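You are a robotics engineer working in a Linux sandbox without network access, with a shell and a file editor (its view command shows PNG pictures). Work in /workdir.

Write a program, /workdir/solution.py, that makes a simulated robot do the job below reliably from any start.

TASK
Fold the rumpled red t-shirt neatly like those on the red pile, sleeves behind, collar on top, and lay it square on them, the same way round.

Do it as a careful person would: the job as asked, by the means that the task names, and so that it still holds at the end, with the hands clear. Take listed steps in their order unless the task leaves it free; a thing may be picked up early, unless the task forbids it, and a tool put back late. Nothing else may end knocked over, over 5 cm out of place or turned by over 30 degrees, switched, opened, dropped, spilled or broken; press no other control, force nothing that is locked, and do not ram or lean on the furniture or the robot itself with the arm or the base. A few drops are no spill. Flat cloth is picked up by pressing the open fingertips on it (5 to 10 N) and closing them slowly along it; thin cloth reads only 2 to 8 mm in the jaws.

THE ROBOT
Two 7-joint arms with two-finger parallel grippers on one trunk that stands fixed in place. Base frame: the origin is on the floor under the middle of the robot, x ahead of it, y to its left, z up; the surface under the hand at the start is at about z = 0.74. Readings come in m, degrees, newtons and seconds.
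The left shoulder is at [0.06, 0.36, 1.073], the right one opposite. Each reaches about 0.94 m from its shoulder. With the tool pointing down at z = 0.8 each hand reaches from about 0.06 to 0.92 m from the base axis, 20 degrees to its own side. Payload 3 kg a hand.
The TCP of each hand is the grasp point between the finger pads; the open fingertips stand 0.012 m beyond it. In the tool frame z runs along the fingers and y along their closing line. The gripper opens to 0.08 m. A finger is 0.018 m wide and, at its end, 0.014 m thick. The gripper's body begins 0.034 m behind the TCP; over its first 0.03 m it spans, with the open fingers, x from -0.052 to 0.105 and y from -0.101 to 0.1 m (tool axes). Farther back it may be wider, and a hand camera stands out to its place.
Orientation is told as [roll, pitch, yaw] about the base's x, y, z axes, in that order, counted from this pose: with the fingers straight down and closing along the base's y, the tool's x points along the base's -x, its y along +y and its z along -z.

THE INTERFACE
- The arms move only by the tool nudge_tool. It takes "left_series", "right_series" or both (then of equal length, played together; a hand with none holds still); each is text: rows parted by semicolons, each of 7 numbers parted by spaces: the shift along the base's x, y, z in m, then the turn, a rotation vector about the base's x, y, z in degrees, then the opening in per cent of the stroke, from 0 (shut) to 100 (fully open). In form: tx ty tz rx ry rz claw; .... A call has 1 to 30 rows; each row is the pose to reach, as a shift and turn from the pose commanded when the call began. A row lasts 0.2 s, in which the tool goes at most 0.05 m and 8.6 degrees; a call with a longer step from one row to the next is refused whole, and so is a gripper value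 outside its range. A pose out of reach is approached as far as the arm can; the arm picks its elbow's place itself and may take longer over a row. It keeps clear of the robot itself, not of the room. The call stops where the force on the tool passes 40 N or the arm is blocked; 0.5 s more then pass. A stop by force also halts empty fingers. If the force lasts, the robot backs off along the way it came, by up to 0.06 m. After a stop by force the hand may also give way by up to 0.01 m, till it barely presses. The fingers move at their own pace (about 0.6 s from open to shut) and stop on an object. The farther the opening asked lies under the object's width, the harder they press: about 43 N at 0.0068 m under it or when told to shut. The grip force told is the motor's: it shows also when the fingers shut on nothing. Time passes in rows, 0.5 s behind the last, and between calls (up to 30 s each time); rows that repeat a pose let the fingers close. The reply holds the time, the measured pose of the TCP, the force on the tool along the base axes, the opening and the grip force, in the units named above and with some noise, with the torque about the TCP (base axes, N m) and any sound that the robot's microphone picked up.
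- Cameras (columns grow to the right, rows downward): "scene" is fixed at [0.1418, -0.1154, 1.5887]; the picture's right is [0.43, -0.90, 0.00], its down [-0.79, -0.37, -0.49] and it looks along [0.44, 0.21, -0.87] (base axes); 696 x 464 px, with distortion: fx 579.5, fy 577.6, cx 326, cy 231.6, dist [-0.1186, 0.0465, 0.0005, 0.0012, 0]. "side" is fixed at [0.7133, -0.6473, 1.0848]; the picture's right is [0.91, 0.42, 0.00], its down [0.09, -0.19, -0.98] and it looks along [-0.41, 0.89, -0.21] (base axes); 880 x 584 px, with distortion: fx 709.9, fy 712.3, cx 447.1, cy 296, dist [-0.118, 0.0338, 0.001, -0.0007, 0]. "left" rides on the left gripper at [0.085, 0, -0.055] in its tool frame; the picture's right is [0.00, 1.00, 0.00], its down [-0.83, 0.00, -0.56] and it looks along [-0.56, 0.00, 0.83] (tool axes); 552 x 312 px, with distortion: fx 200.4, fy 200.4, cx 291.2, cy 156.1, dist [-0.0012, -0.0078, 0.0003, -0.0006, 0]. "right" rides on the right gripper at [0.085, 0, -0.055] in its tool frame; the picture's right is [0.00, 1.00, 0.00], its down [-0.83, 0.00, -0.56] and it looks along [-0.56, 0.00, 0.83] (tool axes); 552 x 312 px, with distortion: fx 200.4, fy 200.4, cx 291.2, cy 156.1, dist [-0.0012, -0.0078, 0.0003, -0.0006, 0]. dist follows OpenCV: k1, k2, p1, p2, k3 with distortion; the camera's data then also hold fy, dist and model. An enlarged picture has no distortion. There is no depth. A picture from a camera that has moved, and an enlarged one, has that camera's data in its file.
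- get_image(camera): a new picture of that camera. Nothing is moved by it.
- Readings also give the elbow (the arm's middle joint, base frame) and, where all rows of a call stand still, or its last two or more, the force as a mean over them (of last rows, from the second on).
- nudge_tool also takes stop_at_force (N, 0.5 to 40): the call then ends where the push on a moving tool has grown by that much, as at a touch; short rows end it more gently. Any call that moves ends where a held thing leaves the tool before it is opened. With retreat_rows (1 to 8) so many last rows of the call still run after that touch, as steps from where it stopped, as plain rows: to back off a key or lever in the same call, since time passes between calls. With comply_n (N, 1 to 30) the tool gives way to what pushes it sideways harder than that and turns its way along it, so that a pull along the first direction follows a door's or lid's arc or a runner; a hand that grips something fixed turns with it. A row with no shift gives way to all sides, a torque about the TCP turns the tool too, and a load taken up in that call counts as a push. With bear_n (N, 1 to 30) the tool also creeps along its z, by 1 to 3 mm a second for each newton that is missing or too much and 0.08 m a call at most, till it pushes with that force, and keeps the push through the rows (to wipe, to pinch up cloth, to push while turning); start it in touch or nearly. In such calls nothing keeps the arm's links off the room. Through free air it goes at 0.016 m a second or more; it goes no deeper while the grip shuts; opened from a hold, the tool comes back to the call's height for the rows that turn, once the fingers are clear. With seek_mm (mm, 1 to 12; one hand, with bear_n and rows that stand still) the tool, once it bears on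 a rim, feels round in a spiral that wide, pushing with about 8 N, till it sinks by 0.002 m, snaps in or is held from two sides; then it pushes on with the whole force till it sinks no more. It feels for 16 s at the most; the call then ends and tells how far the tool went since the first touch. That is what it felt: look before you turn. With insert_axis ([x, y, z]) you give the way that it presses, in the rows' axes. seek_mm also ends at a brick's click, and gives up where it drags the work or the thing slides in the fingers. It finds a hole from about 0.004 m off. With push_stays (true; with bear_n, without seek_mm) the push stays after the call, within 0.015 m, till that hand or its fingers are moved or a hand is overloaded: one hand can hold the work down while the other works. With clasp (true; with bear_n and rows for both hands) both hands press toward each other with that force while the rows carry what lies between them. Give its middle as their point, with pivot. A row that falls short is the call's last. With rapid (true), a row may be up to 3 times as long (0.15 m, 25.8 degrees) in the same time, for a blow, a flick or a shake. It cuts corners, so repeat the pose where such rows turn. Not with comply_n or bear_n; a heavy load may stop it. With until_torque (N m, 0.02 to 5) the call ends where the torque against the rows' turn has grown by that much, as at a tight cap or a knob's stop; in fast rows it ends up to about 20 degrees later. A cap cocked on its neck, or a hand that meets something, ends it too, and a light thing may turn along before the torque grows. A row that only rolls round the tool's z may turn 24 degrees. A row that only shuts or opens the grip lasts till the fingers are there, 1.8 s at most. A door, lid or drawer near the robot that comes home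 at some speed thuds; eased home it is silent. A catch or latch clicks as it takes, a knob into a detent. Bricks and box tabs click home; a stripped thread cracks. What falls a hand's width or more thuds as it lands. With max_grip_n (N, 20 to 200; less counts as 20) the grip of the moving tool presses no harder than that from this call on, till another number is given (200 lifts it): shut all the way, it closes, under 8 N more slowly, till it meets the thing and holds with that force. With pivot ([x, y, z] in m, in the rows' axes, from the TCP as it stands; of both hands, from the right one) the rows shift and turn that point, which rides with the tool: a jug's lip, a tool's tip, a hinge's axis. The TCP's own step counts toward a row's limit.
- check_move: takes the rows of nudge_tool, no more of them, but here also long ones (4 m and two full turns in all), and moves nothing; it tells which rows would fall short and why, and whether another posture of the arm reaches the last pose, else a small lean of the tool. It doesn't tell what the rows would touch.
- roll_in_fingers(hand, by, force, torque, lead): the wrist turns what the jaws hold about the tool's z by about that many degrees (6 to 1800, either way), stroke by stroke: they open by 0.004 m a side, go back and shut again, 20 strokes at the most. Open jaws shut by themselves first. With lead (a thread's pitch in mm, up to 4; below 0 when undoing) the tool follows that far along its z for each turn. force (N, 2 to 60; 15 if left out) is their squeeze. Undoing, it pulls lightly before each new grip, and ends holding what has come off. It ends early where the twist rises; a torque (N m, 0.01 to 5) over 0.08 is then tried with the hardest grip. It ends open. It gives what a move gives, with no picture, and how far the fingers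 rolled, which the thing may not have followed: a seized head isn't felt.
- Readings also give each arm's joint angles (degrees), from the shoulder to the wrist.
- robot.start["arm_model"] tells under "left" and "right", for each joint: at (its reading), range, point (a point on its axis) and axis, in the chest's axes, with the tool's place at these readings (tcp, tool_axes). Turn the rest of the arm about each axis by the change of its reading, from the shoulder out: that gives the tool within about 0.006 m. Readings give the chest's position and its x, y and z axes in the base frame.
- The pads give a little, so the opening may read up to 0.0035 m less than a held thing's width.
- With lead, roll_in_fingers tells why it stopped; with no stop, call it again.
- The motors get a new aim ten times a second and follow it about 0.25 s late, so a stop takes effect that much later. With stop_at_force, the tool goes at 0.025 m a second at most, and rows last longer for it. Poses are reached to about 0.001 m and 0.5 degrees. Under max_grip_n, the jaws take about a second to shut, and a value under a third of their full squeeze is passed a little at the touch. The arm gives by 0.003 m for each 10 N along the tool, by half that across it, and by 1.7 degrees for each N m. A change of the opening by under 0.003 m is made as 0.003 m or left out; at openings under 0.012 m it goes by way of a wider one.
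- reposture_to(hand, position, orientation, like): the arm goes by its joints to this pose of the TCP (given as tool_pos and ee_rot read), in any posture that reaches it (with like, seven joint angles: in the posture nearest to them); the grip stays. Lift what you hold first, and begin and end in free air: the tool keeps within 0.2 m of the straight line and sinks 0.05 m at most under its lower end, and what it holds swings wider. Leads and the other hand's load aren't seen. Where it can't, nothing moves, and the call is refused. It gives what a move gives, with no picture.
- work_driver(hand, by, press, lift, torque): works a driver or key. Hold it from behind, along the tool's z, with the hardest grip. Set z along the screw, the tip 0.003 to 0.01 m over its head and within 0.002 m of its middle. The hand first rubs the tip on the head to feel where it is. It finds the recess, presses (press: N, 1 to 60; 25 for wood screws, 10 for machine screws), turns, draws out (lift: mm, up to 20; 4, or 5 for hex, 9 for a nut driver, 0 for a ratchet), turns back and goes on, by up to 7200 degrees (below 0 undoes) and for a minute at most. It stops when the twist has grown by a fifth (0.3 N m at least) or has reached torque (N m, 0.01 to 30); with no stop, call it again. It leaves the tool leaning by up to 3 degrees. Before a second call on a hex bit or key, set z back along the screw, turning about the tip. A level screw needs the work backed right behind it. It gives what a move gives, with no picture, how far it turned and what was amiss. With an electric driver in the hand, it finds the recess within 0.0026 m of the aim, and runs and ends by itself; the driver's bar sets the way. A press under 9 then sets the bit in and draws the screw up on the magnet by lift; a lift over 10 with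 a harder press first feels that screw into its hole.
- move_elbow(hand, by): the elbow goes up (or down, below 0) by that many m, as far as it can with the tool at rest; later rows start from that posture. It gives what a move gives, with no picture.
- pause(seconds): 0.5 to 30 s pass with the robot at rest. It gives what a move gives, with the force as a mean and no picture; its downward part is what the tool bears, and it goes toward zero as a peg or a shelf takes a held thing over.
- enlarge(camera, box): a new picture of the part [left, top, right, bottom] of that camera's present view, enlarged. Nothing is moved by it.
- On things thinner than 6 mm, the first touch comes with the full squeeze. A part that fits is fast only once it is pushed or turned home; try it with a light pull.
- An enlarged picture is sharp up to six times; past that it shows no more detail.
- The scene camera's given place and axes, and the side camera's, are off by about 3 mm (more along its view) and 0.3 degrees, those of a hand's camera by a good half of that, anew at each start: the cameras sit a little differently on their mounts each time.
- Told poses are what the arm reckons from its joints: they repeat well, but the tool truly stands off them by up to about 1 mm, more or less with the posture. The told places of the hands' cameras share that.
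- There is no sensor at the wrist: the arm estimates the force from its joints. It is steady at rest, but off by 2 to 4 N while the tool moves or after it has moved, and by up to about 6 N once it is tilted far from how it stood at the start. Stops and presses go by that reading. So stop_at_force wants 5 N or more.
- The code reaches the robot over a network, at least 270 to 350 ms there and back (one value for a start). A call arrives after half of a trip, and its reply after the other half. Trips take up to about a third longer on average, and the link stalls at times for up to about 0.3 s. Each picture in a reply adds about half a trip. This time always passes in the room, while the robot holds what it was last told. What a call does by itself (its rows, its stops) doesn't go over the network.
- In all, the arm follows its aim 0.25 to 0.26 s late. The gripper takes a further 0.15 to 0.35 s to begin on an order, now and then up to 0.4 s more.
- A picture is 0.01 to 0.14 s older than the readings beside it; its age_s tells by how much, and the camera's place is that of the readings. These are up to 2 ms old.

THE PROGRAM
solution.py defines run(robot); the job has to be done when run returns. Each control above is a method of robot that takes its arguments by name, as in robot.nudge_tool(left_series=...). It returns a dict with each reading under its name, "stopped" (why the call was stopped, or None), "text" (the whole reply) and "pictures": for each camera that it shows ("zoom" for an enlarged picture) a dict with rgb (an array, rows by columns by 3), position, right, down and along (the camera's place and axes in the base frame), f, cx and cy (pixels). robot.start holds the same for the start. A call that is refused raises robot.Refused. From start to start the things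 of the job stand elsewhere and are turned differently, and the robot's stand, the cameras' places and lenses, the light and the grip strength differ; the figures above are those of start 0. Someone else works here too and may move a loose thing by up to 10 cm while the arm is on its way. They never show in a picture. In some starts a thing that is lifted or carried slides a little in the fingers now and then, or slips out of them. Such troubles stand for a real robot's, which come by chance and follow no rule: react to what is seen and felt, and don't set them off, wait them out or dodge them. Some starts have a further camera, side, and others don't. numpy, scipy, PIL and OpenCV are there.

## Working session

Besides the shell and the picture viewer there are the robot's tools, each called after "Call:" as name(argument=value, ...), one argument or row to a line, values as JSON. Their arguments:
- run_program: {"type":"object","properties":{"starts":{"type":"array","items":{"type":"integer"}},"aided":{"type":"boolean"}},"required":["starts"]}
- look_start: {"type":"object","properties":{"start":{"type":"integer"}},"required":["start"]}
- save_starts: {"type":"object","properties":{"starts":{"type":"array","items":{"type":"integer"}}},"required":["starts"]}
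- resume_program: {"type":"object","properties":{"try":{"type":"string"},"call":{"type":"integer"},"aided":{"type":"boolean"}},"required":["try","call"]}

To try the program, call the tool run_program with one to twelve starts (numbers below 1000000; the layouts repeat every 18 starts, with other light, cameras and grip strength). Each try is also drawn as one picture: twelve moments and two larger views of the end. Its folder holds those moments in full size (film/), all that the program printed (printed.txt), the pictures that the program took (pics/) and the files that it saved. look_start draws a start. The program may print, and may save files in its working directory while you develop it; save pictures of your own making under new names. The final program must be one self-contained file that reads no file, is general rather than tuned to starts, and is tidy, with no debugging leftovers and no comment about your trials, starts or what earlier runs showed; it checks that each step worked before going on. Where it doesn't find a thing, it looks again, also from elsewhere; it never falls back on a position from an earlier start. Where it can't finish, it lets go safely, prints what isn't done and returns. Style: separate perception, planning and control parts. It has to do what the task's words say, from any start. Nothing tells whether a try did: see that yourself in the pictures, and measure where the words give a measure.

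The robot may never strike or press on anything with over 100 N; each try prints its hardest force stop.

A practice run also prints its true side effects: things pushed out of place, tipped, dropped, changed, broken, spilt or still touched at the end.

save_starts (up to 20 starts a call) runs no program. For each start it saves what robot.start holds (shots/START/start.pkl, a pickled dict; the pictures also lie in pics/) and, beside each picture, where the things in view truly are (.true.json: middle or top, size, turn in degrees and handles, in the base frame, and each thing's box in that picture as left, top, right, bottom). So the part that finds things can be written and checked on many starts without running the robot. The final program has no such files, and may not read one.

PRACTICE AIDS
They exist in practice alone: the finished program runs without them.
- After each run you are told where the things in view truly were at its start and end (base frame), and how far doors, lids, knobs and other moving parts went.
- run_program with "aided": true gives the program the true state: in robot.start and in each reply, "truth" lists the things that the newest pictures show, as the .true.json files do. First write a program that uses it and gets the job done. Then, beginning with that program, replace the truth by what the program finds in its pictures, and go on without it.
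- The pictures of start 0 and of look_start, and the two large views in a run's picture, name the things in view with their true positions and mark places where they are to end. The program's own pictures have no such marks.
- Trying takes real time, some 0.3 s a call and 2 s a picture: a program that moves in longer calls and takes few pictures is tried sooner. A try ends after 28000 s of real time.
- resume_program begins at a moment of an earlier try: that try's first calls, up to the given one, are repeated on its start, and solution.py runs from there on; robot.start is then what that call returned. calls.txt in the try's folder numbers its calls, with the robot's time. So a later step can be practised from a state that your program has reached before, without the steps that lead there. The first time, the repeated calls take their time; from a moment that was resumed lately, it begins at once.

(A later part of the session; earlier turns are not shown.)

```bash
cd /workdir && cat build.sh && wc -l src/*.py && cat src/a_head.py src/b_see.py
```

```text
#!/bin/bash
cd /workdir; cat src/a_head.py src/b_see.py src/c_plan.py src/d_ctl.py src/e_job.py "$@" > solution.py; python3 -c "import solution"
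   70 src/a_head.py
  399 src/b_see.py
  351 src/c_plan.py
  149 src/d_ctl.py
  217 src/e_job.py
 1186 total
"""Fold a rumpled t-shirt and lay it on the pile of folded ones.

The shirt is hung up and laid out until it lies flat and face down. Its sides are then folded over its back, its
collar end over its hem, and the left hand carries the packet to the pile. A hand camera checks every step.

Lengths are in metres, angles in degrees, and places in the robot's base frame unless said otherwise.
"""
from collections import namedtuple
from contextlib import suppress
from itertools import chain, permutations

import cv2
import numpy as np
from scipy import ndimage
from scipy.spatial import cKDTree
from scipy.spatial.transform import Rotation

TABLE_Z = 0.74
CLOTH_Z, PILE_Z = TABLE_Z + 0.005, TABLE_Z + 0.04
HANDS = ("left", "right")
SIDE = {"left": 1, "right": -1}
OTHER = {"left": "right", "right": "left"}


# ---------------------------------------------------------------------------------------------------------------------
# Geometry
# ---------------------------------------------------------------------------------------------------------------------

def unit(angle):
    return np.array([np.cos(np.radians(angle)), np.sin(np.radians(angle))])


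def heading(vector):
    return np.degrees(np.arctan2(vector[1], vector[0]))


def wrap(angle):
    return (angle + 180) % 360 - 180


def distance(a, b):
    return float(np.linalg.norm(np.subtract(a, b)))


def at(point, z):
    return np.array([point[0], point[1], z])


def sample(corners, step=0.004):
    """Evenly spaced points along a polyline."""
    corners = np.asarray(corners, float)
    along = np.r_[0, np.cumsum(np.linalg.norm(np.diff(corners, axis=0), axis=1))]
    marks = np.linspace(0, along[-1], max(2, round(along[-1] / step) + 1))
    return np.column_stack([np.interp(marks, along, column) for column in corners.T])


class Frame(namedtuple("Frame", "origin angle")):
    """A frame on the table: its first axis points along the angle, its second to the left of that."""

    @property
    def axes(self):
        return np.array([unit(self.angle), unit(self.angle + 90)])

    def world(self, local):
        return self.origin + np.asarray(local, float) @ self.axes

    def local(self, world):
        return (np.asarray(world, float) - self.origin) @ self.axes.T


# ---------------------------------------------------------------------------------------------------------------------
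# Perception
# ---------------------------------------------------------------------------------------------------------------------

# The flat shirt in its own frame: the origin lies between the two ends of the neck, the first axis points from the hem
# to the collar. Edges run anticlockwise.
LENGTH = 0.383
HALF_WIDTH = 0.143
HANGER = np.array([-0.058, 0.151])      # where a shoulder is held so that its sleeve stays spread
NECK_EDGE = [(-0.038, -0.124), (-0.013, -0.060), (0, -0.049), (-0.008, -0.028), (-0.011, 0),
             (-0.008, 0.028), (0, 0.049), (-0.013, 0.060), (-0.038, 0.124)]
TOP_EDGE = [(-0.112, -0.222), *NECK_EDGE, (-0.112, 0.222)]
BODY_CELL = 0.004

# The logarithms of red, green and blue over green, in white light.
CLOTH_HUE, TABLE_HUE = np.array([0.78, 0, -0.17]), np.array([-0.09, 0, -0.24])

Edge = namedtuple("Edge", "point outward")
Corner = namedtuple("Corner", "point along inward")
Top = namedtuple("Top", "frame edges")
Body = namedtuple("Body", "frame folded straight smooth")
Site = namedtuple("Site", "near far right left")


class Packet(namedtuple("Packet", "frame length width ink body")):
    """A folded shirt. Its frame points from the middle of the fold to the collar. Ink and body are points of its print
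    and of all of it, in that frame."""

    def landmarks(self):
        """Its length and width, how far its print ends from the collar end, and how far that lies off the middle."""
        low, high = np.percentile(self.ink, (2, 98), axis=0)
        return np.array([self.length, self.width, self.length - high[0], (low[1] + high[1]) / 2])

    def resembles(self, pile):
        filled = len(self.body) * BODY_CELL ** 2 / (self.length * self.width)
        return filled > 0.85 and np.all(np.abs(self.landmarks() - pile.landmarks()) < 0.028)

    def corners(self, margin=0):
        """The left and right corners of the fold, then the right and left ones of the collar end."""
        low, high, out = -margin, self.length + margin, self.width / 2 + margin
        return self.frame.world([(low, out), (low, -out), (high, -out), (high, out)])

    def laid_on(self, pile):
        return self._replace(frame=Frame(pile.frame.world(((pile.length - self.length) / 2, 0)), pile.frame.angle))

    def misfit(self, pile):
        """How far its edges lie from where they belong on a pile, at worst."""
        return np.abs((self.corners() - self.laid_on(pile).corners()) @ pile.frame.axes.T).max()


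def project(picture, points):
    """Pixels at which a picture shows the given points."""
    offset = points - np.asarray(picture["position"])
    depth = np.maximum(offset @ np.asarray(picture["along"]), 1e-3)
    x, y = offset @ np.asarray(picture["right"]) / depth, offset @ np.asarray(picture["down"]) / depth
    if picture.get("dist") is not None:
        k1, k2, p1, p2, k3 = picture["dist"]
        r2 = np.minimum(x * x + y * y, 3.0)
        gain = 1 + r2 * (k1 + r2 * (k2 + r2 * k3))
        x, y = x * gain + 2 * p1 * x * y + p2 * (r2 + 2 * x * x), y * gain + p1 * (r2 + 2 * y * y) + 2 * p2 * x * y
    return np.stack([picture["cx"] + picture["f"] * x, picture["cy"] + picture.get("fy", picture["f"]) * y], axis=-1)


class TopView:
    """A level plane seen from straight above, with masks of red cloth and bare table. Rows run along x, columns
    along y. Where a picture shows neither cloth nor table, the next one fills in."""

    def __init__(self, pictures, z, low, high, cell=0.001):
        self.low, self.cell = np.asarray(low, float), cell
        x, y = np.meshgrid(*(np.arange(a, b, cell) for a, b in zip(low, high)), indexing="ij")
        plane = np.stack([x, y, np.full_like(x, z)], axis=-1)
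        self.rgb = np.zeros(x.shape + (3,), np.float32)
        self.red, self.table = np.zeros(x.shape, bool), np.zeros(x.shape, bool)
        for picture in pictures:
            pixels = project(picture, plane).astype(np.float32)
            rgb = cv2.remap(np.asarray(picture["rgb"], np.float32), pixels, None, cv2.INTER_LINEAR)
            fresh = ~self.red & ~self.table & (rgb.sum(axis=2) > 0)
            rgb = self.balanced(rgb)
            red, table = self.classify(rgb)
            self.rgb[fresh] = rgb[fresh]
            self.red |= red & fresh
            self.table |= table & fresh

    @staticmethod
    def classify(rgb):
        r, g, b = np.moveaxis(cv2.GaussianBlur(rgb, (0, 0), 1.0), -1, 0)
        red = (r > 1.45 * g) & (g - b < 0.36 * (r - b)) & (r > 20)
        table = (g > r) & (g > 1.12 * b) & (g > 20)
        return red, table

    def balanced(self, rgb):
        """Colours without the camera's cast. It is judged by the table, for which the cloth gives a first guess."""
        hue = np.log(cv2.GaussianBlur(rgb, (0, 0), 1.0) + 1)
        hue -= hue[..., 1:2].copy()
        cloth = ndimage.binary_opening(self.classify(rgb)[0], iterations=2)
        guesses = [np.zeros(3)] + ([np.median(hue[cloth], axis=0) - CLOTH_HUE] if cloth.sum() > 100 else [])
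        table = max((np.all(np.abs(hue - np.clip(guess, -0.12, 0.12) - TABLE_HUE) < (0.15, 1, 0.06), axis=-1)
                     for guess in guesses), key=np.sum)
        cast = np.median(hue[table], axis=0) - TABLE_HUE if table.sum() > 100 else guesses[-1]
        return rgb * np.exp(-cast).astype(np.float32)

    def world(self, cells):
        return self.low + np.asarray(cells, float) * self.cell

    def read(self, layer, points):
        cells = np.moveaxis((np.asarray(points) - self.low) / self.cell, -1, 0)
        return ndimage.map_coordinates(np.asarray(layer, np.float32), cells.reshape(2, -1), order=1).reshape(cells.shape[1:])

    def differs(self, other):
        """Whether cloth lies where another view of the same plane shows table, or the other way round."""
        swapped = ndimage.binary_opening(self.red & other.table | self.table & other.red, iterations=2)
        return swapped.sum() * self.cell ** 2 > 0.001

    def covered(self, polygon):
        cells = np.round((polygon - self.low) / self.cell).astype(np.int32)
        return cv2.fillPoly(np.zeros(self.red.shape, np.uint8), [cells[:, ::-1].copy()], 1) > 0

    def garments(self, without=None):
        """The large patches of red cloth, largest first, leaving out a packet if one is given."""
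        pale = ~self.table & (self.rgb[..., 1] > 1.3 * np.median(self.rgb[self.red, 1] if self.red.any() else 0))
        cloth = self.red | pale & ndimage.binary_closing(self.red, iterations=round(0.006 / self.cell))
        if without:
            cloth &= ~self.covered(without.corners(0.01))
        labels, _ = ndimage.label(ndimage.binary_fill_holes(ndimage.binary_opening(cloth, iterations=2)))
        areas = np.bincount(labels.ravel()) * self.cell ** 2
        return [Garment(self, labels == k) for k in np.argsort(-areas) if k > 0 and areas[k] > 0.012]


def table_view(pictures):
    return TopView(pictures, CLOTH_Z, (0.15, -0.7), (1.1, 0.7), 0.0025)


class Garment:
    """One patch of red cloth in a top view. Its outline runs anticlockwise."""
    STEP = 0.002

    def __init__(self, view, mask):
        self.view, self.mask = view, mask
        self.area = mask.sum() * view.cell ** 2
        self.centre = view.world(np.argwhere(mask).mean(axis=0))
        contours, _ = cv2.findContours(mask.astype(np.uint8), cv2.RETR_EXTERNAL, cv2.CHAIN_APPROX_NONE)
        ring = view.world(max(contours, key=len)[:, 0, ::-1])
        if cv2.contourArea(ring.astype(np.float32), oriented=True) < 0:
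            ring = ring[::-1]
        ring = ndimage.gaussian_filter1d(ring, 1.5, axis=0, mode="wrap")
        self.outline = sample(np.vstack([ring, ring[:1]]), self.STEP)[:-1]
        tangents = self.shifted(0.006) - self.shifted(-0.006)
        self.normals = tangents[:, ::-1] * (1, -1) / np.maximum(np.linalg.norm(tangents, axis=1), 1e-6)[:, None]
        ahead, behind = self.shifted(0.016) - self.outline, self.outline - self.shifted(-0.016)
        self.turn = wrap(heading(ahead.T) - heading(behind.T))
        self.tree = cKDTree(self.outline)

    def shifted(self, way):
        return np.roll(self.outline, -round(way / self.STEP), axis=0)

    def stretch(self, index, start, end):
        """Indices of the outline from one way to another, counted from an index."""
        first, last = sorted((round(start / self.STEP), round(end / self.STEP)))
        return (index + np.arange(first, last + 1)) % len(self.outline)

    def edge_near(self, point):
        index = self.tree.query(point)[1]
        return Edge(self.outline[index], heading(self.normals[self.stretch(index, -0.008, 0.008)].mean(axis=0)))

    def print_mask(self):
        """Where the pale print shows."""
        r, g, _ = np.moveaxis(cv2.GaussianBlur(self.view.rgb, (0, 0), 1.0), -1, 0)
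        inner = ndimage.binary_erosion(self.mask, iterations=round(0.006 / self.view.cell))
        return inner & (g > 0.62 * r) & (g > 1.45 * np.median(g[inner])) & ~self.view.table

    def print_points(self):
        return self.view.world(np.argwhere(self.print_mask()))

    def print_area(self):
        return self.print_mask().sum() * self.view.cell ** 2

    def corners(self, least_turn=45):
        """Indices of the outline's sharp, convex corners."""
        peaks = self.turn == ndimage.maximum_filter1d(self.turn, 15, mode="wrap")
        return np.flatnonzero(peaks & (self.turn > least_turn))

    def corner(self, index, sense):
        """A corner with the edge that leaves it anticlockwise (sense 1) or clockwise (sense -1)."""
        along = heading(self.shifted(0.035 * sense)[index] - self.shifted(0.006 * sense)[index])
        return Corner(self.outline[index], along, along + 90 * sense)

    def stitching(self):
        """For each point of the outline, how clearly a dark line of stitches runs beside it."""
        depths = np.arange(0.004, 0.0225, 0.001)
        shade = self.view.read(self.view.rgb[..., 0], self.outline[:, None] - self.normals[:, None] * depths[:, None])
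        shade = ndimage.gaussian_filter(np.log(shade + 5), (2.0, 0.7), mode=("wrap", "nearest"))
        return (np.minimum(shade[:, :-8], shade[:, 8:]) - shade[:, 4:-4]).max(axis=1)

    def fit(self, edges, frames, keep=6):
        """Lay model edges on the outline, from several first guesses. Gives the best frame and its mean error."""
        parts = [sample(edge) for edge in edges]
        points = np.vstack(parts)
        normals = np.vstack([np.gradient(part, axis=0)[:, ::-1] * (1, -1) for part in parts])
        normals /= np.linalg.norm(normals, axis=1)[:, None]

        def match(frame):
            placed = frame.world(points)
            gaps, index = self.tree.query(placed)
            facing = np.sum(self.normals[index] * (normals @ frame.axes), axis=1) > 0.4
            return placed, index, np.where(facing, gaps, np.maximum(gaps, 0.012))

        def error(frame):
            return float(np.minimum(match(frame)[2], 0.015).mean())

        def refine(frame):
            for scale in np.repeat([0.02, 0.01, 0.005], 4):
                placed, index, gaps = match(frame)
                normal, arm = self.normals[index], placed - frame.origin
                slopes = np.column_stack([normal, arm[:, 0] * normal[:, 1] - arm[:, 1] * normal[:, 0]])
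                weighted = slopes.T / (1 + (gaps / scale) ** 2) ** 2
                offsets = np.sum((self.outline[index] - placed) * normal, axis=1)
                step = np.linalg.solve(weighted @ slopes + np.diag([0.1, 0.1, 0.001]), weighted @ offsets)
                frame = Frame(frame.origin + step[:2], wrap(frame.angle + np.degrees(step[2])))
            return frame

        best = min((refine(frame) for frame in sorted(frames, key=error)[:keep]), key=error)
        return best, error(best)

    def gaps(self, frame, edge):
        """How far the points of a model edge lie from the outline."""
        return self.tree.query(frame.world(sample(edge)))[0]

    def chords(self, way):
        """Frames on chords of the outline that span twice a way along it, pointing outward."""
        return [Frame((a + b) / 2, heading(a - b) - 90) for a, b in zip(self.shifted(way)[::3], self.shifted(-way)[::3])]


def body_edges(out):
    """The model's edges for a shirt whose sides lie so far out from its middle."""
    edges = {side: [(-0.19, side * out[side]), (-0.37, side * out[side])][::side] for side in (1, -1)}
    edges["neck"] = [point for point in NECK_EDGE if -out[-1] < point[1] < out[1]]
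    edges["hem"] = [(-LENGTH, out[1] - 0.015), (-LENGTH, 0.015 - out[-1])]
    return edges


def sleeve_reach(shirt, frame, side):
    along, across = frame.local(shirt.outline).T
    return (side * across[along > -0.2]).max(initial=0)


def find_open_body(shirt):
    """A shirt that lies spread out, or None. It is straight where its edges are all in their places, and smooth where
    its sleeves and hem corners are out as well."""
    if shirt.area < 0.095:
        return None
    edges = body_edges({1: HALF_WIDTH, -1: HALF_WIDTH})
    from_hem = [Frame(hem.world((-LENGTH, 0)), hem.angle + 180) for hem in shirt.chords(HALF_WIDTH - 0.015)]
    frame, error = shirt.fit(edges.values(), shirt.chords(0.052) + from_hem)
    sleeve = min(sleeve_reach(shirt, frame, side) for side in (1, -1))
    if error > 0.007 or sleeve < 0.165:
        return None
    straight = sleeve > 0.18 and max(shirt.gaps(frame, edge).mean() for edge in edges.values()) < 0.009
    corner = max(shirt.gaps(frame, [(-LENGTH + 0.07, side * HALF_WIDTH), (-LENGTH, side * HALF_WIDTH)]).max()
                 for side in (1, -1))
    return Body(frame, (), straight, straight and sleeve > 0.205 and corner < 0.015)


def find_folded_body(shirt, half_width, angle):
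    """A shirt that lies at its full length along about an angle, with one or both sides folded in, or None."""
    guesses = [frame for frame in shirt.chords(0.052) if abs(wrap(frame.angle - angle)) < 45]
    options = []
    for folded in [(1,), (-1,)] if shirt.area > 0.079 else [(1, -1)]:
        edges = body_edges({side: half_width if side in folded else HALF_WIDTH for side in (1, -1)})
        options.append((*shirt.fit(edges.values(), guesses), folded, edges))
    frame, error, folded, edges = min(options, key=lambda option: option[1])
    if len(folded) == 1:
        frame, _ = shirt.fit([edge for name, edge in edges.items() if name not in folded], [frame])
    strays = max((side * frame.local(shirt.outline)[:, 1]).max() for side in folded) - half_width
    neck = shirt.gaps(frame, edges["neck"]).mean()
    return Body(frame, folded, True, True) if error < 0.0065 and strays < 0.03 and neck < 0.011 else None


def find_top(shirt):
    """The edge from one sleeve's tip over the collar to the other's, where it lies open, or None."""
    model = sample(TOP_EDGE) @ (1, 1j)
    options = []
    for first, last in permutations(shirt.corners(35), 2):
        way = (last - first) % len(shirt.outline) * shirt.STEP
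        if 0.42 < way < 0.58:
            edge = shirt.outline[shirt.stretch(first, 0, way)]
            top = edge[np.linspace(0, len(edge) - 1, len(model)).astype(int)] @ (1, 1j)
            turn = np.exp(1j * np.angle(np.vdot(model - model.mean(), top - top.mean())))
            origin = top.mean() - model.mean() * turn
            frame = Frame(np.array([origin.real, origin.imag]), np.angle(turn, deg=True))
            options.append((np.abs(top - origin - model * turn).mean(), frame, edge))
    error, frame, edge = min(options, key=lambda option: option[0], default=(1, None, None))
    if error > 0.0165 or shirt.area < 0.079:
        return None
    inset = round(distance(HANGER, TOP_EDGE[-1]) / shirt.STEP)
    return Top(frame, {-1: shirt.edge_near(edge[inset]), 1: shirt.edge_near(edge[-1 - inset])})


def top_of(shirt, frame):
    """The top edge of a shirt whose frame is known."""
    return Top(frame, {side: shirt.edge_near(frame.world(HANGER * (1, side))) for side in (1, -1)})


def side_corners(shirt, frame, face_down):
    """The sleeve's tip and the hem corner on each side of a shirt whose frame is known. A side whose sleeve is out
    comes first, then the side by which the shirt comes to lie face down."""
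    corners, preferred = shirt.corners(35), -1 if (wrap(frame.angle) > 0) == face_down else 1
    for side in sorted((preferred, -preferred), key=lambda side: sleeve_reach(shirt, frame, side) < 0.19):
        places = frame.world(np.array([TOP_EDGE[-1], (-LENGTH, HALF_WIDTH)]) * (1, side))
        yield [shirt.corner(min(corners, key=lambda k: distance(shirt.outline[k], place)), side) for place in places]


def cuff_and_hem_corners(shirt):
    """Pairs of a cuff's corner and the hem's, likeliest first, each with the way in which its stitched edge leaves it.

    Both are stitched stretches of the outline between two corners: a cuff is short and straight, the hem long. Where
    they are hidden, other corners stand in, so that hanging brings them out."""
    corners, stitched, count = shirt.corners(), np.clip(shirt.stitching() / 0.05, 0, 1), len(shirt.outline)
    if len(corners) < 3:
        corners = shirt.corners(15)
    cuffs, hems = [], []
    for first, last in zip(corners, np.roll(corners, -1)):
        way = (last - first) % count * shirt.STEP
        if way < 0.05:
            continue
        chord = distance(shirt.outline[first], shirt.outline[last])
        evidence = stitched[shirt.stretch(first, 0.01, way - 0.01)].mean()
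        square = sum(min(shirt.turn[index], 80) for index in (first, last)) / 160
        ends = [(first, 1), (last, -1)]
        hems.append((way > 0.12, evidence * min(way, 0.25), ends))
        cuffs.append((way <= 0.12, 0.3 * evidence + square + 4 * chord / way - 15 * abs(chord - 0.088), ends))
    for *_, cuff_ends in sorted(cuffs, reverse=True):
        middle = np.mean([shirt.outline[index] for index, _ in cuff_ends], axis=0)
        cuff = max(cuff_ends, key=lambda end: distance(shirt.outline[end[0]], shirt.shifted(-0.04 * end[1])[end[0]]))
        for *_, hem_ends in sorted(hems, reverse=True):
            hem = min(hem_ends, key=lambda end: distance(shirt.outline[end[0]], middle))
            if distance(shirt.outline[cuff[0]], shirt.outline[hem[0]]) > 0.15:
                yield shirt.corner(*cuff), shirt.corner(*hem)


def measure_packet(garment):
    """A folded shirt that lies print up, or None."""
    ink = garment.print_points()
    if len(ink) * garment.view.cell ** 2 < 0.0004:
        return None
    centre, _, angle = cv2.minAreaRect(garment.outline.astype(np.float32))
    angle = min(angle + np.arange(0, 360, 90), key=lambda a: unit(a) @ (ink.mean(axis=0) - centre))
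    frame = Frame(np.array(centre), angle)
    for _ in range(3):
        local, facing = frame.local(garment.outline), wrap(heading(garment.normals.T) - frame.angle)
        left, right, fold = (np.abs(wrap(facing - side)) < 25 for side in (90, -90, 180))
        if min(left.sum(), right.sum(), fold.sum()) < 10:
            return None
        twist = np.median(np.r_[facing[left] - 90, facing[right] + 90, wrap(facing[fold] - 180)])
        high, low, back = np.median(local[left, 1]), np.median(local[right, 1]), np.median(local[fold, 0])
        frame = Frame(frame.world((back, (high + low) / 2)), wrap(frame.angle + twist))
    skip = round(BODY_CELL / garment.view.cell)
    body = garment.view.world(skip * np.argwhere(garment.mask[::skip, ::skip]))
    return Packet(frame, frame.local(garment.outline)[:, 0].max(), high - low, frame.local(ink), frame.local(body))


def find_on_pile(heap, pile, packet):
    """A packet, measured before on the table, where it now lies on the pile or across its edge. Its round print tells
    its place, and what it hides of the table its turn."""
    view, ink, body = heap.view, packet.ink, packet.body
    hub = (ink.min(axis=0) + ink.max(axis=0)) / 2
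    pale = ndimage.gaussian_filter(heap.print_mask().astype(np.float32), 1.5)
    stamp = np.zeros((401, 401), np.float32)
    stamp[tuple((np.round((ink - hub) @ pile.frame.axes / view.cell).astype(int) + 200).T)] = 1
    match = cv2.filter2D(pale, -1, stamp, borderType=cv2.BORDER_CONSTANT)
    centre = view.world(np.unravel_index(match.argmax(), match.shape))
    cover = (heap.mask & ~view.covered(pile.corners(0.003))).astype(np.float32) - view.table

    def score(frame):
        return view.read(pale, frame.world(ink)).mean() + 5 * view.read(cover, frame.world(body)).mean()

    frames = [Frame(Frame(centre, angle).world(-hub), angle) for angle in pile.frame.angle + np.arange(-60, 61)]
    return packet._replace(frame=max(frames, key=score))


def pile_under(heap, pile, packet):
    """The pile as it lies under a packet. Where its top shirt was pushed along, it lies halfway between the two."""
    along, across = pile.frame.local(heap.outline).T
    edge = np.median(along[(np.abs(across) < 0.06) & (along < pile.length / 2)])
    pushed = edge < min(0, pile.frame.local(packet.frame.origin)[0] - 0.012)
    return pile._replace(frame=Frame(pile.frame.world((edge / 2, 0)), pile.frame.angle)) if pushed else pile


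def find_site(view, shirt, pile):
    """The clear part of the table round the shirt."""
    clear = view.table | ndimage.binary_dilation(shirt.mask, iterations=round(0.012 / view.cell))
    x, y = (view.low[k] + view.cell * np.arange(clear.shape[k]) for k in (0, 1))
    rows = clear[:, np.abs(y - shirt.centre[1]) < 0.25].mean(axis=1) > 0.6
    near, far = x[rows][[0, -1]]
    band = ndimage.binary_closing(clear, iterations=2)[(x > near + 0.03) & (x < near + 0.45)]
    blocked = y[band.mean(axis=0) < 0.9]
    right = max(blocked[blocked < min(shirt.centre[1], 0) - 0.1], default=-0.4)
    return Site(near, far, right, pile.outline[:, 1].min())
```

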